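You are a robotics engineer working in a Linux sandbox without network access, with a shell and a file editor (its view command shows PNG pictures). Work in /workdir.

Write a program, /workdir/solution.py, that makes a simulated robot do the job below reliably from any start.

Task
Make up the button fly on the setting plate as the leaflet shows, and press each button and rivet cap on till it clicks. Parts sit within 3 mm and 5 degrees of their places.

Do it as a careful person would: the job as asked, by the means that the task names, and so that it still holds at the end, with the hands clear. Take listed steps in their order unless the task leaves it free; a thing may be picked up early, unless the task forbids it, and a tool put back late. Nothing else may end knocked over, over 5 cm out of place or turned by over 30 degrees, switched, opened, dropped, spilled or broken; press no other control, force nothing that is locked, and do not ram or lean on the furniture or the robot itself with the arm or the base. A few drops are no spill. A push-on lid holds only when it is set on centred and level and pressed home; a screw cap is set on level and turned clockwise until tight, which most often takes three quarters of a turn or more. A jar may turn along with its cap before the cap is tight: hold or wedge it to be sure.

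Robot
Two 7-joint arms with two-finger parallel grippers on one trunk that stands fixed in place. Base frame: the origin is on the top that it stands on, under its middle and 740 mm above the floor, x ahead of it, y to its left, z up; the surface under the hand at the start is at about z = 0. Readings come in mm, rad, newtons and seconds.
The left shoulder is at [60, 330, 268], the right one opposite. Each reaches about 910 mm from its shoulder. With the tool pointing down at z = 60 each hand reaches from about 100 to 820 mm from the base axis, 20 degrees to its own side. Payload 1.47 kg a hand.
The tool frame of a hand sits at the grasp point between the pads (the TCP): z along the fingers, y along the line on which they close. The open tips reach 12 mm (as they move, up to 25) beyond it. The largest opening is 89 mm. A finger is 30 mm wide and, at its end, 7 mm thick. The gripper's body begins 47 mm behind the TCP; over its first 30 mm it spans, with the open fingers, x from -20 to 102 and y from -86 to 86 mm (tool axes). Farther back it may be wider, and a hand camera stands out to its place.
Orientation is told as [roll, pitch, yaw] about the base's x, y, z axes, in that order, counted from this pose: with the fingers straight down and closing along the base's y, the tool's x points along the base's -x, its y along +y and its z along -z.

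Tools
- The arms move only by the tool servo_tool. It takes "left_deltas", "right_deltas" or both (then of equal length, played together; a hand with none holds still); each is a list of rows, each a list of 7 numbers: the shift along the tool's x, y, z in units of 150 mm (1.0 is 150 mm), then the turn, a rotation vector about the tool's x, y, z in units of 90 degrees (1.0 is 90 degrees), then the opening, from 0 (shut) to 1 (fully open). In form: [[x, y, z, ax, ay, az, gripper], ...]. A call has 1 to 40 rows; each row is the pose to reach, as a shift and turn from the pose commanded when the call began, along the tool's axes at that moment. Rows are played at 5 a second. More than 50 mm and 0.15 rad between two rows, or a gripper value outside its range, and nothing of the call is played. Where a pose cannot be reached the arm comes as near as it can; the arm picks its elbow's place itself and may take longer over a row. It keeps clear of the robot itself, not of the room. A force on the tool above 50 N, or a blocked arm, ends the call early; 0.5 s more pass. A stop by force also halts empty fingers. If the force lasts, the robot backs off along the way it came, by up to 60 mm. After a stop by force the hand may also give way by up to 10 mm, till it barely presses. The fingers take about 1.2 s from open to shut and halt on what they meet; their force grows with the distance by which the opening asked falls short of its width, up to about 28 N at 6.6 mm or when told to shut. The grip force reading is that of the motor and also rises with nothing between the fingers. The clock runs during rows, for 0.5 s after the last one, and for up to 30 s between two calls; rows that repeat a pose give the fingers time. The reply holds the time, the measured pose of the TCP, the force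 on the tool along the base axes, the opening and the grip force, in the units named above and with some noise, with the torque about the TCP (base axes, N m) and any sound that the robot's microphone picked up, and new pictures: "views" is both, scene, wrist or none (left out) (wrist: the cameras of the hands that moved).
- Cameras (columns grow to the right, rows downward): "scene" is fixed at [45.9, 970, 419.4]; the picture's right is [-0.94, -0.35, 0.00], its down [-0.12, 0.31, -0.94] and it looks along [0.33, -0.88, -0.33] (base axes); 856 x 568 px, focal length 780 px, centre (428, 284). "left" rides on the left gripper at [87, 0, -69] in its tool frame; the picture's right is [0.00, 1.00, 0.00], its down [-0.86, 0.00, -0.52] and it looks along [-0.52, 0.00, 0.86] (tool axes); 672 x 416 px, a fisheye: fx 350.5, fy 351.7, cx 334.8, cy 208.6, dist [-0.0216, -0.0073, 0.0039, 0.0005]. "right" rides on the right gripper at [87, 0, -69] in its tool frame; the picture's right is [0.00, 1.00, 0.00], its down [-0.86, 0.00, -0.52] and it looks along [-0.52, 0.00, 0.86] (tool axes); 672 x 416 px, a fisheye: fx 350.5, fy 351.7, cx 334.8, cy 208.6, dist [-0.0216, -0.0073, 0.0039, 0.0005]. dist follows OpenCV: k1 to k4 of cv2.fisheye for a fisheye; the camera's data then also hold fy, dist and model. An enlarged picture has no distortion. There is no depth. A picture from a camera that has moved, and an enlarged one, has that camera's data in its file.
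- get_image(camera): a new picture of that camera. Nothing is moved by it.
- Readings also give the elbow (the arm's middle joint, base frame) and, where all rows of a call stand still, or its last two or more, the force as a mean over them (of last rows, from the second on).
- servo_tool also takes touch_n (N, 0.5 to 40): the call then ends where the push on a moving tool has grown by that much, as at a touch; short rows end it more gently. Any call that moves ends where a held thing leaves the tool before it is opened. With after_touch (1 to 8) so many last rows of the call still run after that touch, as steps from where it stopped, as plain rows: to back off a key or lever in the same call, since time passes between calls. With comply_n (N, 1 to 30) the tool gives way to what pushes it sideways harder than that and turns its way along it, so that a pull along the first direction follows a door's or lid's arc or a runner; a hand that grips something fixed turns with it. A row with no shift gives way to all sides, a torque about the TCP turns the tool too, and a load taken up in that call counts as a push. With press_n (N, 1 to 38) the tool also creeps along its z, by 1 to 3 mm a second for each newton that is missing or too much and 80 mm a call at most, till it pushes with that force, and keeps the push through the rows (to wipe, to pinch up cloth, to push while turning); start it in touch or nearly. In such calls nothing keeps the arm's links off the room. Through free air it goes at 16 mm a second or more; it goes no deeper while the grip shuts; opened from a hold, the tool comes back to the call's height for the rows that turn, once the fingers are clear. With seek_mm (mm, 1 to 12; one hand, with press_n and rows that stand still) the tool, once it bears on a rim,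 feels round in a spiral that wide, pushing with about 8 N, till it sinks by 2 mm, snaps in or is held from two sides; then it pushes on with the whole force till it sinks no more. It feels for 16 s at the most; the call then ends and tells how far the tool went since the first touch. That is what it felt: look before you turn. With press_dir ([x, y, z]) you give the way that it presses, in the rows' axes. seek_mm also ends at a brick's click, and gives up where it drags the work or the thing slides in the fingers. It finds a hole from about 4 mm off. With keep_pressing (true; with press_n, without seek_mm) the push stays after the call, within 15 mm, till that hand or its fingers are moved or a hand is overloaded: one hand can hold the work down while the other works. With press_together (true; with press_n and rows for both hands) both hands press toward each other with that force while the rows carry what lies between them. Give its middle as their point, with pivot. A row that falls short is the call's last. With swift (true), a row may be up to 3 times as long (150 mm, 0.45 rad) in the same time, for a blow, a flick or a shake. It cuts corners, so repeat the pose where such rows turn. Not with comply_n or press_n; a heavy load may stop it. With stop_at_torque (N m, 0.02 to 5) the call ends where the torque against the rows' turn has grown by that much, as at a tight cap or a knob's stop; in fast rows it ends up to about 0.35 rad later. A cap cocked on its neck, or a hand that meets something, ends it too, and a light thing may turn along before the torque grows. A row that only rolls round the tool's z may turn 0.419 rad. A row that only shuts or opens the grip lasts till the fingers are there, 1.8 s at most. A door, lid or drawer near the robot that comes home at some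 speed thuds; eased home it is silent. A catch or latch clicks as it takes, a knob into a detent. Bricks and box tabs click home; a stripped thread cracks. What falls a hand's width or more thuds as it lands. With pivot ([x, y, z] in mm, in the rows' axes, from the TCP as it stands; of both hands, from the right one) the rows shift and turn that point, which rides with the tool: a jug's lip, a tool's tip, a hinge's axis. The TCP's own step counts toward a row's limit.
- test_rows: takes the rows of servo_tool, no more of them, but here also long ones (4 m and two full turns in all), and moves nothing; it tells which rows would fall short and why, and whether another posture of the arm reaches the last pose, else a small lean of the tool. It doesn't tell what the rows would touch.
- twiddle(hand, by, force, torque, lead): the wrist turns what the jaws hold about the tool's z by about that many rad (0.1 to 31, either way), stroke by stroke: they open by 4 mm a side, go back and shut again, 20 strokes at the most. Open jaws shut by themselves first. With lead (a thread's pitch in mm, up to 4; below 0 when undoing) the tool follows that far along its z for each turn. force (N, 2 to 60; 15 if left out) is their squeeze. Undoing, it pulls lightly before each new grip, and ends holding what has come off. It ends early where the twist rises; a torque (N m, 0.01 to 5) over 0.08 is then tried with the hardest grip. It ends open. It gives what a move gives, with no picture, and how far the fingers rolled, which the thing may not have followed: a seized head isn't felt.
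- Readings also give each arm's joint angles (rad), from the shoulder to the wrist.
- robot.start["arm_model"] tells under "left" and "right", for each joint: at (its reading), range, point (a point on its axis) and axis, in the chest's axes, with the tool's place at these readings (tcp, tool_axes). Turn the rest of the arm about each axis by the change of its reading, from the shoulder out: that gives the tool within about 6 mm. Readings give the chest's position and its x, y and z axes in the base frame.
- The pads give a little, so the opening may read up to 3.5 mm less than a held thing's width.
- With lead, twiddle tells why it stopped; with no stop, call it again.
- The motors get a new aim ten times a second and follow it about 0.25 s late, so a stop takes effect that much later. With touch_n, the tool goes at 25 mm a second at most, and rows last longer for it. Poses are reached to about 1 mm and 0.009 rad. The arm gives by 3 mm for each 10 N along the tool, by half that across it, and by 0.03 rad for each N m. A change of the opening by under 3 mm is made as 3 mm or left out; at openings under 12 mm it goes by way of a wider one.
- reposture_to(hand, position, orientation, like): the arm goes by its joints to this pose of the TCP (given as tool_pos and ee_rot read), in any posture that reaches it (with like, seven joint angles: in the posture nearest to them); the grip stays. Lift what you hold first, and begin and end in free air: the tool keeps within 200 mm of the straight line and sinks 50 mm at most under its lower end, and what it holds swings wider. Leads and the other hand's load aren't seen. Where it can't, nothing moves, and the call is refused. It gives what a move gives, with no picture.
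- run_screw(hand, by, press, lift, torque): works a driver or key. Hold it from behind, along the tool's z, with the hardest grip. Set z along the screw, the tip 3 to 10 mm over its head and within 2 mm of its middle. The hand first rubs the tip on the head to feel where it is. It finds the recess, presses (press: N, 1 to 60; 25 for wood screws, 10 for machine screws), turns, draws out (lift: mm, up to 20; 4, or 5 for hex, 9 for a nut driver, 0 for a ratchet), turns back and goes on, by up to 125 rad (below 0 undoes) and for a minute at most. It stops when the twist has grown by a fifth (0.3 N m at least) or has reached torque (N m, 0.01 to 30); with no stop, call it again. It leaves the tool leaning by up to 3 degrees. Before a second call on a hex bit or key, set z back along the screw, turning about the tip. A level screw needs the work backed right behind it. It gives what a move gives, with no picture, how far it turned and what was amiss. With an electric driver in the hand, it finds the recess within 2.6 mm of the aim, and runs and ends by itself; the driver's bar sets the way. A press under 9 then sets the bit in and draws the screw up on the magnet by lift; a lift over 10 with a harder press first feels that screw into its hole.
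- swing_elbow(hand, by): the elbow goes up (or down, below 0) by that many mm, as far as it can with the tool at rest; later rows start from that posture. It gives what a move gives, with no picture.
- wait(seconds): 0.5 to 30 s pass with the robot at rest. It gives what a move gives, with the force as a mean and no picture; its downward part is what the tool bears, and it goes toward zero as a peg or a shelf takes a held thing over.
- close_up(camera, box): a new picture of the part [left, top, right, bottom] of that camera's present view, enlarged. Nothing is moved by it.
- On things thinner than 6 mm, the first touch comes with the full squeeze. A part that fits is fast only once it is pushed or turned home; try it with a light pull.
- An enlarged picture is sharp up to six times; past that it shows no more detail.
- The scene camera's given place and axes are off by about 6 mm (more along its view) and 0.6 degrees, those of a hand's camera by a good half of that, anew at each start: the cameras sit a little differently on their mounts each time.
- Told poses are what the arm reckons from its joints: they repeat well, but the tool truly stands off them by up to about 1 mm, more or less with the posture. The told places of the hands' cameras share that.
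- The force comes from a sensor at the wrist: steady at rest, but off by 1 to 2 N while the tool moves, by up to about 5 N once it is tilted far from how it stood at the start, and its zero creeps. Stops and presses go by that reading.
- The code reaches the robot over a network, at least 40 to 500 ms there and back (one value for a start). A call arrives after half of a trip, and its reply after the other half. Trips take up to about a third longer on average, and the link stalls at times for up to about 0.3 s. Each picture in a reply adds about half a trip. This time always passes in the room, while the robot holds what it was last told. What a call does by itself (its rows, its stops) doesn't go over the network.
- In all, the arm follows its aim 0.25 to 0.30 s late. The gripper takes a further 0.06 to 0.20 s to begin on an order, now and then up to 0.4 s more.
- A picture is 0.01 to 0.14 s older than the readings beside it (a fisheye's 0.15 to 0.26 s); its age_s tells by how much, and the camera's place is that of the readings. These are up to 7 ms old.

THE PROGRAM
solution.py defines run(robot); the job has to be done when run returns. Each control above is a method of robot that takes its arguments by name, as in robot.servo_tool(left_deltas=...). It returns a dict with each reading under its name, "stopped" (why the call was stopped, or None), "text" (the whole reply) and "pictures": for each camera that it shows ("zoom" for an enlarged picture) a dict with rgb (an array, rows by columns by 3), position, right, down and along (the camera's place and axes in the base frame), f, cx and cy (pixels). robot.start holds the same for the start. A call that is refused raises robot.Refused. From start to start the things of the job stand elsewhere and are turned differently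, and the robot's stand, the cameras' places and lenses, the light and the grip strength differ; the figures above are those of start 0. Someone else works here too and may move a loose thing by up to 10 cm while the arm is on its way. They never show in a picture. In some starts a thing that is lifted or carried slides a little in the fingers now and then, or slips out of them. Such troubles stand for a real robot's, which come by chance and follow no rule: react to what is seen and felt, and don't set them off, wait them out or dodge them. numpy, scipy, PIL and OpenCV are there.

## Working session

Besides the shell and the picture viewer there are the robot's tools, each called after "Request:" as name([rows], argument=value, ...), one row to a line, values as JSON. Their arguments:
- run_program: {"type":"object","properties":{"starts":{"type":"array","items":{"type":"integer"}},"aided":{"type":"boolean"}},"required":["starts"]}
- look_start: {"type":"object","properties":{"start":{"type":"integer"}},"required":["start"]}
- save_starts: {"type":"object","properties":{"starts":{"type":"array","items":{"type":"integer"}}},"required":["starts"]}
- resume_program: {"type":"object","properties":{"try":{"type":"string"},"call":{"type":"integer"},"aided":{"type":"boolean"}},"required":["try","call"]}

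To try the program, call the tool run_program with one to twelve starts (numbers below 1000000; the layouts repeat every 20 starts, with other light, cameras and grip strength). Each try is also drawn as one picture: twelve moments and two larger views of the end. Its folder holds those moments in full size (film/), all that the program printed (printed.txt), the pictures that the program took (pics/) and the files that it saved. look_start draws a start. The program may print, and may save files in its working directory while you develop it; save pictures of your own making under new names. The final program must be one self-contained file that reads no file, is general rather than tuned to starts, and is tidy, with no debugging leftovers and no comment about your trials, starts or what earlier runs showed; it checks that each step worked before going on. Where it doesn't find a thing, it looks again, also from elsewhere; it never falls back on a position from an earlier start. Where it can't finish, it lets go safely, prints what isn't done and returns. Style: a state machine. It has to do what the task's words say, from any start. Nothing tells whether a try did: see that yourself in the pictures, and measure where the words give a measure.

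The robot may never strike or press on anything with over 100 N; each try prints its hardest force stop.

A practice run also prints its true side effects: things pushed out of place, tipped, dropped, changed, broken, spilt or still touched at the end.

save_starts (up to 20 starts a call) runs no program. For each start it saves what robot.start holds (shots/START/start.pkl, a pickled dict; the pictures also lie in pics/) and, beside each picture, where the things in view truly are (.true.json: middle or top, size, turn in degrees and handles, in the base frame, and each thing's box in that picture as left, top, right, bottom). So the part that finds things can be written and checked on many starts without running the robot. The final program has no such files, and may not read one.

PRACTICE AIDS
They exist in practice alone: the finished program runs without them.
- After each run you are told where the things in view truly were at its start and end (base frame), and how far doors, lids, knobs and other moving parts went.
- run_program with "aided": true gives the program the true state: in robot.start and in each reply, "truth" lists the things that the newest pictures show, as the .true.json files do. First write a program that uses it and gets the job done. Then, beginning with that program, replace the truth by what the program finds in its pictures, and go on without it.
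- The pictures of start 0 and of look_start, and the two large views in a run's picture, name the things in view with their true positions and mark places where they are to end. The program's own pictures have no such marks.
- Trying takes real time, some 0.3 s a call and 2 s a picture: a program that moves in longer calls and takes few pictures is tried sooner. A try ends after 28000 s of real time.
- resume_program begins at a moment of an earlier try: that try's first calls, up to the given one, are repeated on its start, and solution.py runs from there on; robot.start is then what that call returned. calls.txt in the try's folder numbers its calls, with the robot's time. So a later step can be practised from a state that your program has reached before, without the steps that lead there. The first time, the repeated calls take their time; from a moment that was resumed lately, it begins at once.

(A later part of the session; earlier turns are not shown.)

```bash
cd /workdir; cat dev/src/30_bench.py dev/src/40_arm.py
```

```text
# --------------------------------------------------------------------------------------------
# What stands where
# --------------------------------------------------------------------------------------------

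class Block:
    """A box between two corners of a frame, with its upright edges rounded."""

    def __init__(self, frame, low, high, rounding=0.0):
        low, high = np.array(low, float), np.array(high, float)
        self.to_own = inverse(frame @ shift((low + high) / 2))
        self.half, self.rounding = (high - low) / 2, rounding

    def distance(self, points):
        beyond = abs(apply(self.to_own, points)) - self.half
        x, y, z = beyond[..., 0] + self.rounding, beyond[..., 1] + self.rounding, beyond[..., 2]
        return self._joined(self._joined(x, y) - self.rounding, z)

    @staticmethod
    def _joined(a, b):
        return np.where((a > 0) & (b > 0), np.sqrt(a * a + b * b), np.maximum(a, b))

    def hides(self, eye, points):
        start = apply(self.to_own, points)
        way = apply(self.to_own, eye) - start + 1e-9
        first, second = (-self.half - start) / way, (self.half - start) / way
        enter = np.minimum(first, second).max(axis=-1)
        leave = np.maximum(first, second).min(axis=-1)
        crossed = (enter < leave) & (leave > 0) & (enter < 1)
        if not self.rounding or not crossed.any():
            return crossed
        nearest = -(start * way)[..., :2].sum(axis=-1) / (way ** 2)[..., :2].sum(axis=-1)
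        nearest = np.clip(nearest, np.maximum(enter, 0), np.minimum(leave, 1))
        return crossed & (self.distance(points + nearest[..., None] * (eye - points)) < 0.01)


def pillar(frame, radius, bottom, top):
    return Block(frame, (-radius, -radius, bottom), (radius, radius, top), radius)


class Solids:
    def __init__(self, blocks):
        self.blocks = list(blocks)

    def distance(self, points):
        return functools.reduce(np.minimum, (block.distance(points) for block in self.blocks))

    def hide(self, eye, points):
        points = points + 1.5 * unit(eye - points)
        return np.any([block.hides(eye, points) for block in self.blocks], axis=0)

    def near(self, point, reach):
        return Solids(block for block in self.blocks if block.distance(point) < reach)


class Part:
    """A thing of the job: its pose, and the views that this rests on."""

    def __init__(self, shape, pose, views=()):
        self.shape, self.pose, self.views = shape, pose, list(views)

    @property
    def middle(self):
        return apply(self.pose, self.shape.middle)

    def blocks(self):
        if self.shape is DENIM:
            return [Block(self.pose, (-21, -175, -4), (21, 21, 0)),
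                    Block(self.pose, (-112, -21, -4), (21, 21, 0))]
        if self.shape in SMALL:
            return [pillar(self.pose, piece[:, 1].max(), piece[0, 0], piece[-1, 0])
                    for piece in self.shape.pieces]
        return [Block(self.pose, self.shape.low, self.shape.high)]


# The wooden rests on which the denim and the patch are laid out, as x and y spans under them.
RESTS = {DENIM: [(-25, 25, -92, -84), (-25, 25, -3, 5), (-109, -59, -8, 0)],
         PATCH: [(-18, -11, -24, 24), (11, 18, -24, 24)]}
REST_TOPS = {DENIM: MAT.thickness + 14, PATCH: MAT.thickness + 12}
FAR = 2000.0


class Bench:
    """The table, the robot's stand, and everything that has been found on the table."""

    def __init__(self, shoulders):
        base = np.eye(4)
        self.stand = [pillar(base, 20, 0, FAR), pillar(base, 48, 0, 60),
                      Block(base, (-110, -32, 45), (88, 32, 105))]
        for x, y, z in shoulders:
            self.stand += [pillar(shift((x, y, 0)), 66, 0, 14), pillar(shift((x, y, 0)), 48, 0, z)]
        self.fixed = self.stand + [Block(base, (-FAR, -FAR, -FAR), (FAR, FAR, 0))]
        # The arms keep within these bounds, where the room's walls may stand.
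        self.bounds = [Block(base, (-FAR, -FAR, 0), (FAR, shoulders[:, 1].min() - 160, FAR)),
                       Block(base, (700, -FAR, 0), (FAR, FAR, FAR))]
        self.plate = self.mat = self.leaflet = None
        self.rests, self.loose, self.fitted = [], [], []
        self.homes = {}  # where the denim and the patch were first found

    def furniture(self):
        found = [thing for thing in (self.plate, self.mat, self.leaflet) if thing]
        return self.fixed + self.rests + [block for thing in found for block in thing.blocks()]

    def blocks(self, without=None):
        parts = [part for part in self.loose + self.fitted if part is not without]
        return self.furniture() + self.bounds + [b for part in parts for b in part.blocks()]

    def supports(self, without=None):
        """All that a small part can lie on or be hidden by."""
        flat = [part for part in self.loose + self.fitted
                if part.shape not in SMALL and part is not without]
        return Solids(self.furniture() + [block for part in flat for block in part.blocks()])

    def level_at(self, points):
        """The height of the surface at these points."""
        heights = np.arange(0, 30.5, 0.5)
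        column = np.asarray(points)[..., None, :] * (1, 1, 0) + (heights[:, None] - 0.25) * UP
        level = Solids(block for block in self.supports().blocks if abs(block.to_own[2, 2]) > 0.9)
        return ((level.distance(column) < 0) * heights).max(axis=-1)

    def hit(self, view, point):
        """Where a small part would be that shows at this point."""
        line = view.at_height(point, np.arange(36, 4, -1)[:, None])
        return line[(self.supports().distance(line - 5.5 * UP) < 0).argmax()]

    def add(self, part):
        self.loose.append(part)
        shape = part.shape
        if shape in RESTS and shape not in self.homes:
            self.homes[shape] = part.pose
            self.rests += [Block(part.pose, (x0, y0, -20), (x1, y1, -shape.thickness))
                           for x0, x1, y0, y1 in RESTS[shape]]


# --------------------------------------------------------------------------------------------
# The arms
# --------------------------------------------------------------------------------------------

FULL_OPENING = 89.0
FINGER_HALF = 15.0
FINGER_THICKNESS = 7.0
TOUCH = 2.0


def finger_reach(opening):
    """How far the fingertips stand out beyond the TCP; they swing on 55 mm links."""
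    return np.sqrt(55.0 ** 2 - (opening / 2 - 8.5) ** 2) - 29.6


TIP_FACE = shift((FINGER_HALF, 0, finger_reach(0) - 1.25)) @ turn("y", np.pi / 2)  # as it shows


def finger_points(shut, opening):
    """Points, in the tool frame, on the space that the fingertips sweep between two openings."""
    outline = [(x, 0) for x in np.linspace(-FINGER_HALF, FINGER_HALF, 11)]
    outline += itertools.product((-FINGER_HALF, 0, FINGER_HALF), (2, 4.5, 7, 10, 15))
    faces = [(shut / 2, shut), ((shut + opening) / 4 + FINGER_THICKNESS / 2, shut),
             (opening / 2 + FINGER_THICKNESS, opening)]
    return np.array([(x, side * y, finger_reach(width) - back)
                     for x, back in outline for y, width in faces for side in (-1, 1)])


def hand_balls(opening):
    """Centres and radii, in the tool frame, of balls that cover the hand above its fingertips."""
    tip, gap = finger_reach(opening), opening / 2
    half = [(8, gap + 7, tip - 25, 8), (-8, gap + 7, tip - 25, 8), (8, gap + 9, tip - 41, 9),
            (-8, gap + 9, tip - 41, 9), (0, gap + 22, tip - 62, 19), (0, 30, -75, 26),
            (0, 16, -108, 39), (-47, 9, -95, 10), (-47, 9, -108, 10), (-47, 9, -121, 10),
            (0, 42, -170, 14)]
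    balls = np.array([(x, side * y, z, r) for x, y, z, r in half for side in (-1, 1)]
                     + [(93, 0, -87, 23), (65, 0, -110, 16)])
    return balls[:, :3], balls[:, 3]


def hand_screens(pose, opening):
    """The blocks with which the hand hides things from its own camera."""
    tip, gap = finger_reach(opening), opening / 2 - 0.25
    sizes = [(FINGER_HALF + 0.4, 8, 0.4), (FINGER_HALF + 1, 15, -16), (22, 50, -46)]
    return [Block(pose @ turn("z", side), (-x, gap, -200), (x, gap + thickness, tip + end))
            for x, thickness, end in sizes for side in (0, np.pi)]


class Chain:
    """An arm's joints and links. It solves for postures with the elbow upright."""

    RADII = np.array([54, 52, 50, 52, 54, 54, 48, 50, 46, 38, 44, 44, 46, 42, 41])
    ELBOW, WRIST = 4, 12  # the first ball of the forearm, and of the wrist

    def __init__(self, model, chest):
        self.at, self.limits = np.array(model["at"]), np.array(model["range"])
        self.points = apply(chest, model["point"])
        self.axes = unit(np.array(model["axis"]) @ chest[:3, :3].T)
        self.tool = shift(model["tcp"])
        self.tool[:3, :3] = np.array(model["tool_axes"]).T
        self.tool = chest @ self.tool
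        self.shoulder = self.points[1]

    def forward(self, joints):
        """For rows of joint angles: the tool's poses, and a point and the axis of each joint."""
        carried = np.tile(np.eye(4), (len(joints), 1, 1))
        points, axes = [], []
        for angles, point, axis in zip((joints - self.at).T, self.points, self.axes):
            points.append(carried[:, :3, :3] @ point + carried[:, :3, 3])
            axes.append(carried[:, :3, :3] @ axis)
            frame = shift(point) @ along(axis)
            carried = carried @ frame @ turn("z", angles) @ inverse(frame)
        return carried @ self.tool, np.stack(points, axis=1), np.stack(axes, axis=1)

    def solve(self, goals):
        """Joint angles for these tool poses, and whether each is within the arm's range."""
        way = goals[:, :3, 3] - 150 * goals[:, :3, 2] - self.shoulder
        joints = np.tile([0, 0.2, 0, 2.1, 0, 0.85, 0], (len(goals), 1))
        joints[:, 0] = np.arctan2(way[:, 1], way[:, 0]) * np.sign(self.axes[0, 2])
        used = [0, 1, 3, 4, 5]
        for _ in range(16):
            tools, points, axes = self.forward(joints)
            tcp, pointing = tools[:, None, :3, 3], tools[:, None, :3, 2]
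            rates = np.concatenate([np.cross(axes, tcp - points) / 300, np.cross(axes, pointing)],
                                   axis=2)[:, used]
            error = np.hstack([(goals - tools)[:, :3, 3] / 300, (goals - tools)[:, :3, 2]])
            change = np.linalg.solve(rates @ rates.transpose(0, 2, 1) + 1e-3 * np.eye(5),
                                     rates @ error[..., None])[..., 0]
            joints[:, used] += change / np.maximum(1, 2.5 * abs(change).max(axis=1))[:, None]
        wanted = (tools[:, :3, :2] * goals[:, :3, :1]).sum(axis=1)
        roll_sense = np.sign(self.axes[6] @ self.tool[:3, 2])
        joints[:, 6] = np.arctan2(wanted[:, 1], wanted[:, 0]) * roll_sense
        within = (joints > self.limits[:, 0] + 0.14) & (joints < self.limits[:, 1] - 0.14)
        return joints, within.all(axis=1) & (length(error) < 0.004) & (joints[:, 3] > 0.7)

    def balls(self, joints):
        """The tool's poses, and the centres of balls (RADII) that cover the links."""
        tools, points, axes = self.forward(joints)
        shoulder, top, elbow, wrist, flange = (points[:, k] for k in (1, 2, 3, 4, 6))
        out = axes * np.sign(self.shoulder[1])  # the housings bulge to the side
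        upper, tool = unit(top - shoulder), tools[:, :3, 2]
        fore = axes[:, 4] * np.sign((axes[:, 4] * (wrist - elbow)).sum(axis=1))[:, None]
        return tools, np.stack([
            shoulder, shoulder - 75 * out[:, 1], shoulder + 90 * upper - 65 * out[:, 1],
            shoulder + 180 * upper, elbow, elbow + 80 * out[:, 3],
            wrist - 250 * fore + 65 * out[:, 3], wrist - 180 * fore,
            wrist - 120 * fore + 20 * out[:, 5], wrist - 60 * fore + 65 * out[:, 5],
            wrist + 60 * out[:, 5], wrist, flange - 105 * tool, flange - 50 * tool, flange], axis=1)

    def blocks(self, joints):
        return [pillar(shift(centre), radius, -radius, radius)
                for centre, radius in zip(self.balls(joints[None])[1][0], self.RADII)]


def told_camera(picture):
    pose = shift(picture["position"])
    axes = np.array([picture["right"], picture["down"], picture["along"]]).T
    pose[:3, :3] = Rotation.from_matrix(axes).as_matrix()
    return pose


class Arm:
    """One arm: its readings, its moves and its camera.

    `aim` is the best guess of the pose last commanded, from which rows are counted.
    `bias` carries the arm's own readings into the frame that both arms share.
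    """

    def __init__(self, robot, side):
        self.robot, self.side = robot, side
        chest = shift(robot.start["chest position"])
        chest[:3, :3] = np.array(robot.start["chest axes"]).T
        self.chain = Chain(robot.start["arm_model"][side], chest)
        self.bias, self.load = np.zeros(3), np.zeros((0, 3))
        self.clicked = self.parked = False
        self._read(robot.start)
        self.aim, self.opening = self.pose, min(self.width, FULL_OPENING)
        self.lens = robot.start["pictures"][side]
        self.mount = self.told_mount = inverse(self.pose) @ told_camera(self.lens)

    def _read(self, reply):
        def reading(name):
            return np.array(reply[f"{self.side}_{name}"], float)

        self.pose = shift(reading("tool_pos") + self.bias)
        self.pose[:3, :3] = Rotation.from_euler("xyz", reading("ee_rot")).as_matrix() @ DOWN[:3, :3]
        self.joints, self.force = reading("joint angles"), reading("contact_force")
        self.width = float(reading("width"))
        sounds = " ".join(line for line in reply["text"].splitlines() if "heard" in line)
        self.clicked = self.clicked or "snap" in sounds or "click" in sounds

    def correct(self, offset):
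        """Shift the frame in which this arm's readings are taken."""
        self.bias = self.bias + offset
        self.pose, self.aim = shift(offset) @ self.pose, shift(offset) @ self.aim

    def _call(self, control, **arguments):
        try:
            return getattr(self.robot, control)(**arguments)
        except self.robot.Refused as refusal:
            raise NoWay(f"{control} was refused: {refusal}") from refusal

    def move(self, *legs, opening=None, hold=0, touch=None, trim=0.3):
        """Go straight through the legs, each (pose, mm a row). Tells whether a touch ended it.

        trim: the share of this move's miss that the next one makes up for; 0 for a hand under load.
        """
        self.opening = self.opening if opening is None else opening
        poses, start = [], self.aim
        for goal, step in legs:
            way, rotation = (goal - start)[:3, 3], rotation_between(start, goal)
            count = int(np.ceil(max(length(way) / step, length(rotation) / 0.1, 1)))
            poses += [nudged(start, way * k / count, rotation * k / count, start[:3, 3])
                      for k in range(1, count + 1)]
            start = goal
        rows = [np.r_[relative[:3, 3] / 150, rotation_between(np.eye(4), relative) / (np.pi / 2),
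                      self.opening / FULL_OPENING].tolist()
                for relative in inverse(self.aim) @ np.array(poses + [start] * hold or [start])]
        reply = self._call("servo_tool", **{f"{self.side}_deltas": rows},
                           **({"touch_n": touch} if touch else {}))
        self._read(reply)
        stopped = reply["stopped"] or ""
        miss = (self.pose - start)[:3, 3]
        if stopped or (length(miss) > 4 and trim):
            self.aim = self.pose
            if touch and "as much as was asked" in stopped:
                return True
            raise Setback(stopped or f"the {self.side} hand fell short")
        twist = rotation_between(start, self.pose)
        self.aim = nudged(start, trim * miss, trim * twist, start[:3, 3])
        return False

    def descend(self, pose, halts, step, end):
        """Come down on a pose till something is touched, halting at these heights to steer."""
        for height in halts:
            if self.move((raised(pose, height), 3), touch=TOUCH, trim=0.7):
                return
        self.move((raised(pose, halts[-1] - step), 1), (raised(pose, end), step), touch=TOUCH)

    def swing(self, goal, joints):
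        """Go by the joints to this pose, in the posture given."""
        angles = Rotation.from_matrix((goal @ DOWN)[:3, :3]).as_euler("xyz")
        self.parked = False
        reply = self._call("reposture_to", hand=self.side, like=joints.tolist(),
                           position=(goal[:3, 3] - self.bias).tolist(), orientation=angles.tolist())
        self._read(reply)
        self.aim = goal
        if reply["stopped"] or length((self.pose - goal)[:3, 3]) > 5:
            self.aim = self.pose
            raise Setback(reply["stopped"] or f"the {self.side} arm fell short")

    def rest(self):
        """Let the arm come to rest, and read it again."""
        self._read(self._call("wait", seconds=0.5))

    def shot(self, points=None, margin=0.0):
        """A picture, whole or enlarged round the points, with the tool's pose as it was read."""
        if points is None:
            picture = self._call("get_image", camera=self.side)["pictures"][self.side]
        else:
            rays = apply(inverse(self.pose @ self.mount), np.reshape(points, (-1, 3)))
            pixels = pixels_of(self.lens, rays)
            pad = 1.1 * margin * self.lens["f"] / length(rays).min()
            size = np.array(self.lens["rgb"].shape[1::-1])
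            span = np.clip(np.ptp(pixels, axis=0) + 2 * pad, 112, size)
            corner = np.clip((pixels.min(axis=0) + pixels.max(axis=0) - span) / 2, 0, size - span)
            box = np.r_[corner, corner + span].astype(int).tolist()
            picture = self._call("close_up", camera=self.side, box=box)["pictures"]["zoom"]
        tool = told_camera(picture) @ inverse(self.told_mount)  # finer than the angles read
        tool[:3, 3] = self.pose[:3, 3] - self.bias
        self.pose = shift(self.bias) @ tool
        return picture, tool, self.joints, self.width

    def view(self, shot, screens):
        picture, tool, joints, width = shot
        tool = shift(self.bias) @ tool
        return View(picture, tool @ self.mount,
                    Solids(screens + hand_screens(tool, width) + self.chain.blocks(joints)))
```

```bash
cd /workdir; cat dev/src/50_plan.py
```

```text
# --------------------------------------------------------------------------------------------
# Planning moves and grips
# --------------------------------------------------------------------------------------------

CLUTTER_TOP = 38.0  # nothing that lies on the table is higher
FOREARM_MARGIN, HAND_MARGIN = 19.0, 27.0  # the robot refuses to bring them nearer to itself
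HOVER = 50.0  # the height of the fingertips, or of what they hold, between jobs
REGRIP_COST = 15.0  # of a grip after which the part has to be set down and taken again
# Where a view cannot be had as asked: so many times as far off, and so much more aslant.
VIEW_CHANGES = [(1, 0), (1, 0), (1.35, 0), (1, 0.25), (1.35, 0.25), (1.8, 0), (1, 0.5), (1.8, 0.4)]
PARKED = {"left": (0.85, 0.1, -1.22, 1.5, 0.0, 1.65), "right": (1.25, 0.1, -1.22, 1.5, 0.0, 1.65)}
SET_DOWNS = DOWN @ turn("y", np.radians(np.arange(-23, 68, 5)))  # above 0 the camera is on top


def opening_for(width):
    return max(width + 8, 14) if width < 25 else width + 13


def release_costs(shape, in_hand, width):
    """For each of the SET_DOWNS: how far a small part held like this is from standing."""
    tips = [(side * FINGER_HALF, 0, finger_reach(width)) for side in (-1, 1)]
    tilts = tilt_of(SET_DOWNS @ in_hand)
    falls = np.maximum(0, lowest(SET_DOWNS @ in_hand, shape.cloud) - lowest(SET_DOWNS, tips))
    return (12 * (tilts > shape.steady) + 12 * tilts + 40 * np.maximum(0, tilts - np.pi / 2)
            + 0.6 * falls + 4 * np.maximum(0, falls - 5))


def holds_of_turned(shape, direct):
    """Ways to hold a small part: square on to fit it, or else to stand it up somewhere."""
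    if direct:
        asides = (9, 10.5) if shape in PINS else (0, 3, -3, 6, -6, 9, -9, 11, -11)
        choices = itertools.product(shape.bands[:1], [0.0], asides, [shape.bite, shape.bite - 1])
    else:
        asides = (0, 4, -4, 7, -7, 9, -9, 10.5, -10.5, 11.5, -11.5, 12.5, -12.5)
        pitches = spread(np.pi, 5 * DEGREE)
        choices = itertools.product(shape.bands, pitches, asides, (2.3, 3, 4, 5.5))
    for (height, width), pitch, aside, bite in choices:
        tool = (shift(height * UP) @ DOWN @ turn("y", pitch)
                @ shift((-aside, 0, bite - finger_reach(width))))
        cloud = apply(inverse(tool), shape.cloud)
        x, y, z = cloud.T
        if ((abs(x) < FINGER_HALF + 0.7) & (abs(y) > width / 2 + 0.2) & (z < 26)).any():
            continue  # a wider part of it would come between the pads
        if direct:
            cost = 0.15 * abs(aside - asides[0]) + 3 * (shape.bite - bite)
        else:
            cost = (REGRIP_COST + release_costs(shape, inverse(tool), width).min() + abs(pitch)
                    + 0.5 * max(0, abs(aside) - 9) + 2 * max(0, 3 - bite))
        yield tool, width, cost


def holds_of_flat(shape):
    """Ways to hold the denim or the patch by two opposite edges."""
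    if shape is DENIM:
        spans = [(0, 42, y, abs(y + 57) / 20) for y in (-57, -45, -76, -120)]
    else:
        spans = [(0, 68, y, abs(y) / 4) for y in (0, 7, -7, 14, -14, 20, -20)]
        spans += [(np.pi / 2, 34, y, 3 + abs(y) / 4) for y in (0, 12, -12)]
    depths = (1.2, 0.2, -0.6)  # of the fingertips below its underside
    for (yaw, width, along_it, cost), way, depth in itertools.product(spans, (-1, 1), depths):
        tool = (turn("z", yaw) @ shift((0, along_it, finger_reach(width) - shape.thickness - depth))
                @ turn("z", way * np.pi / 2) @ DOWN)
        yield tool, width, cost + 3 * (depths[0] - depth)


@functools.lru_cache(maxsize=None)
def holds_of(shape, direct):
    """Tool poses in the part's frame, with their widths and costs."""
    holds = holds_of_turned(shape, direct) if shape in SMALL else holds_of_flat(shape)
    return [np.array(column) for column in zip(*holds)]


class Grip:
    """A way to take a part; it is direct if the part can be fitted without setting it down."""

    def __init__(self, arm, part, pose, hover, width, cost):
        self.arm, self.part, self.pose, self.hover = arm, part, pose, hover
        self.width, self.cost, self.direct = width, cost, False


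class Obstacles(Solids):
    """All that an arm must not touch, and of that what belongs to the robot's own body."""

    def __init__(self, things, body):
        super().__init__(dict.fromkeys(things + body))
        self.body = Solids(body)


class Planner:
    """Chooses poses that an arm reaches with room to spare, and takes it there.

    One arm works at a time; the other waits in its parked posture.
    """

    def __init__(self, bench, arms):
        self.bench, self.arms = bench, arms
        self.tried = []  # grips made so far; one that failed is not chosen again at once
        self.shunned = {arm: [] for arm in arms}  # postures to which no way was found
        self.trails = {arm: [] for arm in arms}  # postures passed so far
        self.taken = []  # spots that looked free, but where something was felt

    def other(self, arm):
        return next(other for other in self.arms if other is not arm)

    @staticmethod
    def parking(arm):
        return np.append(PARKED[arm.side], np.clip(arm.joints[6], -2.6, 2.6))

    def obstacles(self, arm, without=None, as_it_stands=False):
        """What this arm must keep clear of, with the other arm parked or as it stands."""
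        other = self.other(arm)
        joints = other.joints if as_it_stands or other.parked else self.parking(other)
        hand = Block(other.chain.forward(joints[None])[0][0], (-40, -86, -150), (105, 86, 25), 30)
        return Obstacles(self.bench.blocks(without),
                         self.bench.stand + other.chain.blocks(joints) + [hand])

    @staticmethod
    def room(arm, joints, solids, opening):
        """The tool's poses in these postures, and the room to spare round the hand and the links:
        from anything, and from the robot's own body."""
        tools, links = arm.chain.balls(joints)
        centres, radii = hand_balls(opening)
        moving = np.hstack([links[:, Chain.ELBOW:], apply(tools, centres)])
        sizes = np.append(Chain.RADII[Chain.ELBOW:], radii)
        numbers = Chain.ELBOW + np.arange(len(sizes))
        upper_arm = (length(moving[:, :, None] - links[:, None, :Chain.ELBOW])
                     - Chain.RADII[:Chain.ELBOW]).min(axis=2)
        body = solids.body.distance(moving)
        body = np.where(numbers < Chain.WRIST, body - FOREARM_MARGIN,
                        np.minimum(body, upper_arm) - HAND_MARGIN) - sizes
        things = solids.distance(moving) - np.where(numbers < len(Chain.RADII), 10, 2) - sizes
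        return tools, np.minimum(things, body).min(axis=1), body.min(axis=1)

    def reach(self, arm, poses, solids, opening):
        """Postures for these poses, and the effort of each: infinite where there is none."""
        joints, solved = arm.chain.solve(poses)
        _, room, from_body = self.room(arm, joints, solids, opening)
        swing, elbow, wrist = joints[:, 0], joints[:, 3], abs(joints[:, 5])
        strains = [swing - 1.6, elbow - 2.8, 1.1 - elbow, 0.2 - wrist, (12 - from_body) / 20]
        effort = 0.5 * abs(joints - arm.joints).max(axis=1) + 8 * np.maximum(0, strains).sum(axis=0)
        for posture in self.shunned[arm]:
            effort += 10 * (abs(joints - posture).max(axis=1) < 0.4)
        return joints, np.where(solved & (room > 0), effort, np.inf)

    def route(self, arm, end, hints=()):
        """Postures to pass through on the way to this one; the hints may be among them."""
        solids = self.obstacles(arm, as_it_stands=True)
        tips = np.vstack([finger_points(arm.width, arm.width)[::6], arm.load])

        def spare(joints):
            tools, room, _ = self.room(arm, joints, solids, arm.width)
            points = apply(tools, tips)
            gaps = np.minimum(solids.distance(points) - 6, points[..., 2] - CLUTTER_TOP - 4)
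            return tools[:, :3, 3], np.minimum(room, gaps.min(axis=1))

        ends = np.array([arm.joints, end])
        vias = np.vstack([self._vias(arm, ends), *hints])
        stops = np.vstack([ends, vias[spare(vias)[1] > 0]])
        places, room = spare(stops)
        allowed = min(0, *(room[:2] - 1))
        costs = abs(stops[:, None] - stops).max(axis=2) + 0.5 + places[:, 2] / 200
        costs += abs(stops[:, 1]) < 0.1  # with the upper arm plumb, the posture is ill defined

        @functools.lru_cache(maxsize=None)
        def is_clear(first, second):
            count = 3 + int(abs(stops[first] - stops[second]).max() / 0.05)
            passed, gaps = spare(np.linspace(stops[first], stops[second], count))
            stray = length(passed - np.linspace(passed[0], passed[-1], count)).max()
            sink = min(passed[0, 2], passed[-1, 2]) - passed[:, 2].min()
            return gaps.min() >= allowed and stray < 160 and sink < 35

        while True:
            before = dijkstra(costs, indices=0, return_predecessors=True)[1]
            if before[1] < 0:
                raise NoWay(f"no free way for the {arm.side} arm")
            path = [1]
            while path[0]:
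                path.insert(0, before[path[0]])
            blocked = next((leg for leg in zip(path, path[1:]) if not is_clear(*leg)), None)
            if not blocked:
                return stops[path[1:-1]]
            costs[blocked] = np.inf

    def _vias(self, arm, ends):
        """Postures that may help between these two: higher, drawn in, aloft, or used lately."""
        ends = np.vstack([ends, ends.mean(axis=0)])
        tools = arm.chain.forward(ends)[0]
        tools[2, 2, 3] = tools[:2, 2, 3].mean()
        inward = unit((arm.chain.shoulder - tools[:, :3, 3]) * (1, 1, 0))
        joints, solved = arm.chain.solve(np.vstack(
            [shift(rise * UP + pull * inward) @ tools
             for rise in (12, 50, 120, 220) for pull in (0, 130, -90)]))
        aloft = [(swing, lean, 0, 2 - lean, 0, np.pi - 2, roll)
                 for swing in (0.3, 0.9) for lean in (-0.25, 0.25) for roll in ends[:, 6]]
        return np.vstack([joints[solved], *aloft, *self.trails[arm][-4:]])

    def _go(self, arm, goal, joints):
        """Go to a pose and posture, planning the rest of the way anew from each stop."""
        vias = self.route(arm, joints)
        for _ in range(8):
            self.trails[arm].append(arm.joints)
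            if not len(vias):
                arm.swing(goal, joints)
                return
            arm.swing(arm.chain.forward(vias[:1])[0][0], vias[0])
            vias = self.route(arm, joints, vias[1:])
        raise NoWay(f"the {arm.side} arm does not get there")

    def park(self, arm):
        if not arm.parked:
            joints = self.parking(arm)
            self._go(arm, arm.chain.forward(joints[None])[0][0], joints)
            arm.parked = True

    def travel(self, arm, goal):
        self.park(self.other(arm))
        joints = arm.chain.solve(goal[None])[0][0]
        try:
            self._go(arm, goal, joints)
        except NoWay:
            self.shunned[arm].append(joints)
            raise

    def look_at(self, point, distance, slant, penalty=None, arms=None):
        """Bring a camera to see a point from this far and this slant; gives the arm that does.

        penalty(eyes, joints) adds a cost to each viewpoint.
        """
        viewpoints = (self._viewpoint(point, distance * farther, slant + lower, penalty, arms)
                      for farther, lower in VIEW_CHANGES)
        for arm, pose in itertools.islice(filter(None, viewpoints), 4):
            with contextlib.suppress(NoWay):
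                self.travel(arm, pose)
                arm.rest()
                return arm
        raise NoWay("no camera can be brought to see that place")

    def _viewpoint(self, point, distance, slant, penalty, arms):
        """The arm and the tool's pose for such a view, or None."""
        yaws, sights = (a.ravel() for a in np.meshgrid(full_turn(24), np.radians((7, 15, 24))))
        rays = distance * np.stack([-np.sin(sights), 0 * sights, np.cos(sights)], axis=1)
        best, least = None, np.inf
        for arm in arms or self.arms:
            poses = (shift(point) @ turn("z", yaws) @ DOWN @ turn("y", sights - slant)
                     @ shift(-arm.mount[:3, 3] - rays))
            solids = self.obstacles(arm)
            joints, costs = self.reach(arm, poses, solids, arm.width)
            eyes, tips = (poses @ arm.mount)[:, :3, 3], apply(poses, finger_points(0, arm.width))
            costs += abs(sights - slant) + 3 * (sights.max() - sights) + 5 * arm.parked
            costs += 3 * self.bench.supports().hide(eyes, point)
            costs += penalty(eyes, joints) if penalty else 0
            cramped = np.minimum(solids.distance(tips) - 12, tips[..., 2] - HOVER).min(axis=1) < 0
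            costs[cramped | Solids(self.bench.stand).hide(eyes, point)] = np.inf
            if costs.min() < least:
                best, least = (arm, poses[costs.argmin()]), costs.min()
        return best

    def grip(self, arm, part, direct):
        """The best way for this arm to take the part, or None."""
        holds, widths, costs = holds_of(part.shape, direct)
        frames = part.pose[None]
        if part.shape in SMALL:
            upright = tilt_of(part.pose) < 0.01
            frame = turn("z", yaw_of(self.bench.mat.pose)) if upright else along(part.pose[:3, 2])
            spins = full_turn(24 if upright and not direct else 72)
            frames = shift(part.pose[:3, 3]) @ frame @ turn("z", spins)
        poses = (frames[:, None] @ holds).reshape(-1, 4, 4)
        lean, roll = tilt_of(poses @ DOWN), abs(poses[:, 2, 1])
        costs = np.tile(costs, len(frames)) + 2 * lean + 8 * roll
        keep = (lean < (25 if direct else 50) * DEGREE) & (roll < 0.35)
        if not keep.any():
            return None
        poses, widths, costs = poses[keep], np.tile(widths, len(frames))[keep], costs[keep]
        for old in self.tried:
            _, apart_y, apart_z, apart = length((poses - old)[:, :3].transpose(2, 0, 1))
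            costs += (apart < 20) * (3 * (apart_y < 0.45) + 4 * (apart_z < 0.12))
        rises = HOVER - lowest(poses, finger_points(17, 17)[::6])
        backs = np.maximum(25, rises / -poses[:, 2, 2])
        if part.shape not in SMALL:
            backs += 45
        hovers = poses @ shift(np.outer(-backs, UP))

        solids = self.obstacles(arm, part)
        _, samples, like = np.unique(np.rint(100 * poses[:, :3, :3].reshape(-1, 9)).astype(int),
                                     axis=0, return_index=True, return_inverse=True)
        efforts = sum(self.reach(arm, stops[samples], solids, opening_for(widths.max()))[1]
                      for stops in (poses, hovers)) / 2
        eyes = (hovers[samples] @ arm.mount)[:, :3, 3]
        efforts += 1.5 * self.bench.supports(part).hide(
            eyes[:, None], apply(part.pose, part.shape.cloud)).mean(axis=1) ** 0.5
        costs += efforts[like.ravel()]

        nearby, best = solids.near(part.middle, part.shape.radius + 45), None
        for width in np.unique(widths):
            fingers = finger_points(width, opening_for(width))
            fingers = np.vstack([fingers, fingers[::3] - 14 * UP])
            order = np.flatnonzero((widths == width) & np.isfinite(costs))
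            order = order[np.argsort(costs[order])]
            for chunk in np.split(order, np.arange(200, len(order), 200)):
                if not len(chunk) or (best and best.cost < costs[chunk[0]]):
                    break
                gaps = nearby.distance(apply(poses[chunk], fingers)).min(axis=1)
                totals = np.where(gaps > 0.4, costs[chunk] + np.maximum(0, 2.2 - gaps) ** 2, np.inf)
                if totals.min() < (best.cost if best else np.inf):
                    k = chunk[totals.argmin()]
                    best = Grip(arm, part, poses[k], hovers[k], width, totals.min())
        return best

    def lowering(self, arm, poses, cloud, opening, costs=0.0):
        """Of these poses, the best to come straight down to, as (cost, pose, pose above it)."""
        low = lowest(poses, np.vstack([cloud, finger_points(opening, opening)]))
        hovers = shift(np.outer(np.maximum(HOVER - low, 20), UP)) @ poses
        solids = self.obstacles(arm)
        for stops in (poses, hovers):
            costs = costs + self.reach(arm, stops, solids, opening)[1] / 2
        return costs.min(), poses[costs.argmin()], hovers[costs.argmin()]

    def fitting(self, arm, shape, seat, in_hand, width):
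        """How this arm can put the part that it holds like this in its seat."""
        spins = full_turn(36 if shape in SMALL else 2 if shape is PATCH else 1)
        poses = seat @ turn("z", spins) @ inverse(in_hand)
        beside = [block for part in self.bench.loose + self.bench.fitted for block in part.blocks()
                  if part.shape in SMALL and length((part.pose - seat)[:2, 3]) > 8]
        fingers = apply(poses, finger_points(width, opening_for(width)))
        gaps = Solids(self.bench.fixed + beside).distance(fingers).min(axis=1)
        costs = 4 * np.maximum(0, 3 - gaps)
        if shape in (BUTTON, CAP):  # the arm gives way outward under load: let a pad take that
            costs += 2 * abs(poses[:, :3, 0] @ unit((seat[:3, 3] - arm.chain.shoulder) * (1, 1, 0)))
        return self.lowering(arm, poses, apply(in_hand, shape.cloud), width, costs)

    def setting_down(self, arm, shape, in_hand):
        """How this arm can put down what it holds: a small part as upright as can be."""
        if shape not in SMALL:
            return self.fitting(arm, shape, self.bench.homes[shape], in_hand, arm.width)
        spots = apply(self.bench.mat.pose, grid(spread(120, 20), spread(300, 20)).reshape(-1, 3))
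        spots[:, 2] = self.bench.level_at(spots)
        even = (self.bench.level_at(spots[:, None] + 28 * circle(8)) == spots[:, 2:]).all(axis=1)
        things = [block for part in self.bench.loose + self.bench.fitted for block in part.blocks()]
        things += Part(DENIM, self.bench.plate.pose).blocks() + self.bench.rests
        things += [pillar(shift(spot), 10, -FAR, FAR) for spot in self.taken]
        space = Solids(things).distance(spots)
        ranges = np.array([length((spots - other.chain.shoulder)[:, :2]) for other in self.arms])
        costs = (np.maximum(0, abs(ranges - 480) - 130).sum(axis=0) / 20
                 + np.maximum(0, 55 - space) / 6 + 99 * (~even | (space < 22)))
        chosen = []
        for k in np.argsort(costs):
            if costs[k] < 99 and all(length(spots[k] - spots[other]) > 50 for other in chosen):
                chosen.append(k)
        releases = release_costs(shape, in_hand, arm.width)
        spot, yaw, lean = (a.ravel() for a in
                           np.meshgrid(chosen[:8], full_turn(24), np.argsort(releases)[:5]))
        poses = turn("z", yaw) @ SET_DOWNS[lean] @ shift(-apply(in_hand, shape.middle))
        cloud = apply(in_hand, shape.cloud)
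        low = lowest(poses, np.vstack([cloud, finger_points(arm.width, arm.width)]))
        poses = shift(spots[spot] - np.outer(low, UP)) @ poses
        return self.lowering(arm, poses, cloud, arm.width + 12, costs[spot] + releases[lean])
```

```bash
cd /workdir; cat dev/src/60_find.py
```

```text
# --------------------------------------------------------------------------------------------
# Finding things
# --------------------------------------------------------------------------------------------

LEVEL = (30, 30, 0.02, 1e-4, 1e-4, 0.2)  # slack of a thing known to lie level at its height
SLIDING = (3, 3, 0.02, 1e-4, 1e-4, 1e-4)
FREE = (5, 5, 5, 0.3, 0.3, 0.3)
# How clearly a part must show: where it is expected, near there, and at first sight.
FAINT, FAIR, PLAIN = 0.42, 0.62, 0.68


class Finder:
    """Looks for the things on the table and keeps the bench up to date."""

    def __init__(self, bench, planner):
        self.bench, self.planner = bench, planner
        self.searches = 0

    def look(self, arm, points=None, margin=0.0, without=None):
        return arm.view(arm.shot(points, margin), self.bench.supports(without).blocks)

    def find_plate(self, arm, shot):
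        """Find the plate and the mat under it in a picture from high up."""
        view = arm.view(shot, self.bench.fixed)
        below = view.eye + view.camera[:3, 2] * (PLATE_TOP - view.eye[2]) / view.camera[2, 2] / 2
        below[2] = PLATE_TOP
        plate = fit(PLATE, guess_holed(PLATE, below, 300, view), [view], LEVEL, 2)
        pose = plate.pose @ shift(PLATE.middle - PLATE.thickness * UP)
        for axis in np.eye(3)[[0, 1, 0]]:
            pose = clearest(MAT, pose @ shift(np.outer(spread(90, 1), axis)), view)
        mat = fit(MAT, pose, [view], LEVEL, 1.5)
        if min(plate.share, mat.share) < 0.35:
            return False
        self.bench.plate = self.bench.plate or Part(PLATE, plate.pose)
        self.bench.mat = Part(MAT, mat.pose)
        return True

    def find_leaflet(self):
        """Find the leaflet's stand, which leans back behind the mat."""
        edge = self.bench.mat.pose @ shift((MAT.high[0], 0, 2 - MAT.thickness))
        slope = turn("y", -LEAFLET_SLOPE)
        sideways = shift(grid([0], spread(120, 1))[0])
        forward = shift(grid(spread(10, 1), 0)) @ turn("z", spread(5, 0.5) * DEGREE)
        for slant in (28, 36, 20):
            view = self.look(self.planner.look_at(apply(edge, (30, 0, 0)), 500, slant * DEGREE,
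                                                  lambda eyes, _: eyes[:, 0] / 2))
            matches = []
            for pose in edge @ shift(grid((25, 45, 65, 85), 0)[:, 0]):
                for moves in (sideways, forward.reshape(-1, 4, 4)) * 2:
                    pose = clearest(LEAFLET, pose @ moves @ slope, view) @ inverse(slope)
                matches.append(fit(LEAFLET, pose @ slope, [view], LEVEL, 1.5))
            if stoutest(matches).share > FAINT:
                self.bench.leaflet = Part(LEAFLET, stoutest(matches).pose)
                return
        raise Setback("the leaflet is not to be seen")

    def _sight_fingertips(self, arm):
        """The camera's ray to the end of the shut fingers; it is zero if they don't show well."""
        view = View(arm.shot(apply(arm.pose @ TIP_FACE, FINGERTIPS.middle), 26)[0], arm.told_mount,
                    Solids([]))
        poses = TIP_FACE @ shift(grid(spread(18, 0.5), spread(14, 0.5)).reshape(-1, 3))
        match = fit(FINGERTIPS, clearest(FINGERTIPS, poses, view), [view],
                    (9, 9, 9, 0.01, 0.01, 0.01), 1.5)
        return unit(apply(inverse(view.camera), match.pose[:3, 3])) * (match.share > FAIR)

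    def calibrate(self, arm, sets_frame):
        """Find how the camera sits on the hand: from the fingertips, which hover over the plate,
        and from views of the plate's rings all round."""
        plate, sightings, tip_ray = self.bench.plate, [], self._sight_fingertips(arm)
        rings = apply(plate.pose, PLATE.holes)
        middle = (rings.min(axis=0) + rings.max(axis=0)) / 2
        rolls = np.linspace(2.3, -2.3, 5) * np.sign(arm.joints[6])
        for roll, distance, aside in zip(rolls, (220, 330, 220, 330, 220), (0, -110, 0, 90, 0)):
            self.planner.look_at(middle + aside * plate.pose[:3, 1], distance, 15 * DEGREE,
                                 lambda _, joints: 3 * abs(joints[:, 6] - roll), [arm])
            shot = arm.shot(rings, 22)
            view = arm.view(shot, [])
            match = fit(PLATE, guess_holed(PLATE, middle, 120, view), [view], FREE, 1.5)
            if match.share > 0.6:
                seen = view.sees(apply(match.pose, PLATE.holes))
                rays = apply(inverse(view.camera) @ match.pose, PLATE.holes[seen])
                sightings.append((shift(arm.bias) @ shot[1], PLATE.holes[seen], unit(rays)))
        if len(sightings) < 4:
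            raise Setback(f"the {arm.side} camera does not make out the plate's rings")

        def poses(errors):
            return (nudged(arm.told_mount, errors[:3], errors[3:6] / 200, arm.told_mount[:3, 3]),
                    nudged(plate.pose, np.append(errors[6:8], 0), UP * errors[8] / 200, middle))

        def misses(errors):
            mount, pose = poses(errors)
            return np.concatenate(
                [np.cross(apply(inverse(tool @ mount) @ pose, holes), rays).ravel()
                 for tool, holes, rays in sightings]
                + [3 * np.cross(apply(inverse(mount), TIP_FACE[:3, 3]), tip_ray), errors[:6] / 30])

        solution = least_squares(misses, np.zeros(9), loss="soft_l1", f_scale=0.3)
        arm.mount, pose = poses(solution.x)
        if sets_frame:
            plate.pose = pose
        else:
            arm.correct(-np.append(solution.x[6:8], 0))

    def _merit(self, match):
        """A small part's evidence, with a premium for standing upright on something."""
        supports = self.bench.supports()
        sunk = max(0, -supports.distance(apply(match.pose, match.shape.cloud)).min() - 1.5)
        level = self.bench.level_at(match.pose[:3, 3] + 1.5 * circle(4))
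        standing = tilt_of(match.pose) < 6 * DEGREE and abs(match.pose[2, 3] - level).min() < 2
        return match.evidence + 5 * standing - 3 * sunk

    def identify(self, point, views, metal, axis=UP):
        """The small part that best explains what shows at this point of the last view, where one
        with this axis is expected. The match's share is how clearly it shows."""
        self._trim_mat(point, views[-1])
        levels = np.unique(self.bench.level_at(point + grid(spread(24, 8), spread(24, 8))))
        places = [(views[-1].at_height(point, level + 5), level) for level in levels]
        places = [(place, level) for place, level in places
                  if level in self.bench.level_at(place + 6 * circle(8))] or places
        best = max((fit(shape, pose, views, (3, 3, 0.5, 0.2, 0.2, 0.2), 0.6, slips=slips)
                    for shape in SMALL if shape.metal == metal for place, level in places
                    for axes in ([UP, axis], directions(250))
                    for pose, slips in guess_turned(shape, axes, place, views, level)),
                   key=self._merit)
        best = self._rested(best, views[-1])
        best.share = clarity(best.shape, best.pose, views[-1])
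        rings = apply(self.bench.plate.pose, PLATE.holes)
        if best.shape in PINS and length(rings - best.pose[:3, 3]).min() < 10:
            best.share = clarity(SHAFTS[best.shape], best.pose, views[-1])  # a recess mimics a head
        return best

    def _rested(self, match, view):
        """Slide a part along the line of sight till it rests on the surface under it."""
        shape, pose, tilt = match.shape, match.pose, tilt_of(match.pose)
        cloud, middle = apply(pose, shape.cloud), apply(pose, shape.middle)
        foot = cloud[cloud[:, 2].argmin()]
        if min(tilt, np.pi - tilt) < 5 * DEGREE:
            foot = middle
            pose = shift(middle) @ along(UP * np.sign(1 - tilt)) @ shift(-shape.middle)
        rises = self.bench.level_at(foot + 2 * circle(4)) - lowest(pose, shape.cloud)
        rise, sight = rises[abs(rises).argmin()], view.eye - middle
        if abs(rise) > 3:
            return match
        return fit(shape, shift(sight * rise / sight[2]) @ pose, [view], SLIDING, 0.4)

    def identify_flat(self, shape, point, view):
        """The pose of the denim or the patch that best explains what shows round this point.
        At first sight, from too far off to tell its height, it is taken to lie on its rests."""
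        known, ticks = shape in self.bench.homes, spread(shape.radius / 2, 6)
        levels = {REST_TOPS[shape]}
        if known:
            levels.update(self.bench.level_at(point + grid(ticks, ticks)).ravel())
        places = [view.at_height(point, level + shape.thickness) for level in levels]
        guesses = [guess_holed(shape, place, shape.radius + 15, view) for place in places]
        level = fit_among(shape, guesses, view, LEVEL, 3)
        free = fit(shape, level.pose, [view], FREE, 3)
        if known and free.share > level.share + 0.15 and tilt_of(free.pose) > 3 * DEGREE:
            return free
        level.share = max(level.share, free.share)
        return level

    def refit(self, part, view, least=FAINT):
        """Bring the part's pose up to date with a new view. Tells whether it shows there."""
        sights = [unit(old.eye - part.middle) @ unit(view.eye - part.middle) for old in part.views]
        views = [part.views[np.argmin(sights)], view] if part.views else [view]
        if part.shape in SMALL:
            match = self.identify(part.middle, views, part.shape.metal, part.pose[:3, 2])
            if length(match.middle - part.middle) > 4:  # if it was moved, the older view is void
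                least, fresh = FAIR, self.identify(match.middle, [view], part.shape.metal)
                if fresh.evidence > match.evidence + 5:
                    match, views, least = fresh, [view], PLAIN
        else:
            match = self.identify_flat(part.shape, part.middle, view)
        if match.share > least:
            part.shape, part.pose, part.views = match.shape, match.pose, views
        return match.share > least

    def _trim_mat(self, point, view):
        """Where the mat's edge is close by, take its place from the same view as the part's."""
        mat = self.bench.mat
        beyond = (abs(apply(inverse(mat.pose), point)) - MAT.high)[:2]
        for k in np.flatnonzero((abs(beyond) < 28) & (beyond.max() < 28)):
            poses = mat.pose @ shift(np.outer(spread(6, 1.5), np.eye(3)[k]))
            match = fit_among(MAT, poses, view, 1e-4 + np.eye(6)[k], 0.7, mat.pose[:3, :3])
            mat.pose = match.pose if match.share > 0.38 else mat.pose

    def look_anew(self, part, views):
        """A view of a part from a side other than in these views."""
        point, radius = part.middle, part.shape.radius

        def penalty(eyes, _):
            angles = (length(unit(eyes - point) - unit(view.eye - point)) for view in views)
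            return sum(12 * np.maximum(0, 0.55 - angle) for angle in angles)

        arm = self.planner.look_at(point, 180 + radius, 27 * DEGREE, penalty)
        return self.look(arm, point, radius + 14, without=part)

    def study(self, part, least=FAINT):
        """Look at a part from another side. Tells whether it shows there."""
        return self.refit(part, self.look_anew(part, part.views[-1:]), least)

    def recess_in(self, view, seat):
        """A pin's seat as this view shows it by the plate's rings, or None if they don't show."""
        offsets = np.vstack([np.zeros(3), 1.2 * circle(6), 2.3 * circle(12)])
        match = fit_among(PLATE, shift(offsets) @ self.bench.plate.pose, view, SLIDING, 0.5)
        return match.pose @ seat.place if match.share > 0.5 else None

    @staticmethod
    def held_in(view, arm, shape, in_hand):
        """How a part sits between the pads, along which it may have slid; a flat one may sag."""
        sag, capture = (0.01, 0.5) if shape in SMALL else (0.2, 1.5)
        match = fit_among(shape, arm.pose @ shift(grid(spread(5, 1), 0)[:, 0]) @ in_hand, view,
                          (1, 0.3, 0.05, 0.01, sag, 0.02), capture, arm.pose[:3, :3])
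        return inverse(arm.pose) @ match.pose if match.share > FAINT else in_hand

    def is_seated(self, view, seat):
        """Whether a part shows in its seat, or None if the seat is covered up.
        A pin must not stand cocked on the recess's rim."""
        shape = seat.shape
        if shape not in PINS:
            pose = self.bench.plate.pose @ seat.place
            match = fit(shape, pose, [view], (3, 3, 2, 0.03, 0.03, 0.03), 1.5)
            misses = length(apply(match.pose, shape.holes) - apply(pose, shape.holes))
            return bool(match.share > 0.45 and misses.max() < 3)
        pose, cock = self.recess_in(view, seat), np.arcsin(RECESS / 2 / shape.radius)
        if pose is None:
            return None
        cocked = pose @ turn("z", full_turn(8)) @ shift((1.3, 0, RECESS / 2)) @ turn("y", -cock)
        seated, *rivals = (fit(SHAFTS[shape], guess, [view], (0.2, 0.2, *SLIDING[2:]), 0.4)
                           for guess in (pose, *cocked))
        return bool(seated.share > max(0.4, *(rival.share - 0.03 for rival in rivals))
                    and length((seated.pose - pose)[:3, 3]) < 0.8)

    def inspect(self, arm, seats, part=None):
        """Whether each seat is filled, as this arm sees it or else at a second look."""
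        places = [Part(seat.shape, self.bench.plate.pose @ seat.place) for seat in seats]
        views = [self.look(arm, apply(place.pose, place.shape.cloud), 10, part) for place in places]
        return [self.is_seated(view, seat)
                or self.is_seated(self.look_anew(part or seat.part or place, [view]), seat)
                for seat, place, view in zip(seats, places, views)]

    def _scan(self, arm, wanted):
        """Add the new parts in a picture to the bench; gives the view and the doubtful parts."""
        bench, wide = self.bench, self.look(arm)
        ticks = spread(wide.eye[2] + 30, 1)
        points = apply(shift(wide.eye * (1, 1, 0)) @ turn("z", yaw_of(bench.mat.pose)),
                       grid(ticks, ticks, 10))
        for shape in (DENIM, PATCH):
            for point in find_swatches(wide, points, shape):
                if shape in wanted():
                    view = self.look(arm, point, shape.radius + 20)
                    match = self.identify_flat(shape, point, view)
                    in_sight = view.sees(apply(match.pose, shape.holes)).mean()
                    if match.share > FAINT and in_sight > 0.7:
                        bench.add(Part(shape, match.pose, [view]))
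        close_ups, doubtful = [], []
        for point in self._new_spots(wide, points):
            if len(doubtful) > 5 or not set(SMALL) & set(wanted()):
                break
            shown = [view for view in close_ups if view.frames(point, 16 / view.grain(point))]
            view = shown[0] if shown else self.look(arm, point, 30)
            close_ups.append(view)
            match = self.identify(point, [view], metal_at(view, point))
            part = Part(match.shape, match.pose, [view])
            if match.share < PLAIN:
                doubtful.append((match.share, part))
            elif part.shape in wanted() and self._is_new(part):
                bench.add(part)
        return wide, doubtful

    def _new_spots(self, view, points):
        """The spots in a view that no known part explains, likeliest first. Those on patterned
        things come last, and count only once a part can have been dropped there."""
        bench, spots = self.bench, []
        known = [part.middle for part in bench.loose if part.shape in SMALL]
        known += [part.middle for part in bench.fitted if part.shape in (BUTTON, CAP)]
        flats = [part for part in bench.loose + bench.fitted if part.shape not in SMALL]
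        patterned = Solids(bench.rests + [block for part in flats + [
            bench.leaflet, Part(DENIM, bench.plate.pose)] for block in part.blocks()])
        for strength, point in find_spots(view, points):
            if not view.frames(point, 12) or length((point - view.eye)[:2]) > view.eye[2]:
                continue
            point = bench.hit(view, point)
            if patterned.distance(point) < 6.5:
                strength *= 0.3 * (self.searches > 1)
            if (strength and view.sees(point) and point[0] > 0
                    and Solids(bench.bounds + bench.stand).distance(point) > 6.5
                    and all(length(np.cross(point - k, unit(view.eye - k))) > 9 for k in known)):
                spots.append((strength, point))
        return [point for _, point in sorted(spots, key=lambda spot: -spot[0])]

    def _is_new(self, part):
        """Whether a small part is none of those that are known."""
        rivals = self.bench.loose + [old for old in self.bench.fitted if old.shape is part.shape]
        return all(length(part.middle - old.middle) > 8 for old in rivals if old.shape in SMALL)

    def search(self, near, wanted):
        """Look over the table, beginning near a point, till no shape is `wanted()` any more."""
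        left_end = apply(self.bench.mat.pose, MAT.corners)[:, 1].max()
        cells = grid(np.arange(50, 600, 20), np.arange(-410, left_end, 20), 12).reshape(-1, 3)
        cells = cells[~self.bench.supports().hide(cells + FAR * UP, cells + 20 * UP)]
        cells[:, 2] = self.bench.level_at(cells) + 5
        untried, target, doubtful = np.ones(len(cells), bool), np.append(near[:2], 25), []
        slant = (6, 20, 12)[self.searches % 3] * DEGREE
        self.searches += 1
        for count in range(1, 15):
            if not wanted() or not untried.any():
                return
            with contextlib.suppress(NoWay):
                wide, more = self._scan(self.planner.look_at(target, 300, slant), wanted)
                too_far = length((cells - wide.eye)[:, :2]) > 0.8 * wide.eye[2]
                unseen = too_far | ~wide.sees(cells, 20)
                cells, untried, doubtful = cells[unseen], untried[unseen], doubtful + more
            untried &= length(cells - target) > 70
            if count % 4 == 0 or not untried.any():
                self._settle(doubtful, wanted)
            if untried.any():
                gains = (length(cells[:, None] - cells) < 130).sum(axis=1) * untried
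                target = cells[(gains / (150 + length(cells - near)) ** 2).argmax()]

    def _settle(self, doubtful, wanted):
        """Take a closer look at the likeliest of the doubtful parts, and drop them all."""
        doubtful.sort(key=lambda doubt: -doubt[0])
        likeliest = (part for share, part in doubtful if share > FAINT and self._is_new(part)
                     and part.shape.metal in [shape.metal for shape in SMALL if shape in wanted()])
        for part in itertools.islice(likeliest, 4):
            with contextlib.suppress(NoWay):
                if self.study(part, FAIR) and part.shape in wanted() and self._is_new(part):
                    self.bench.add(part)
        doubtful.clear()
```

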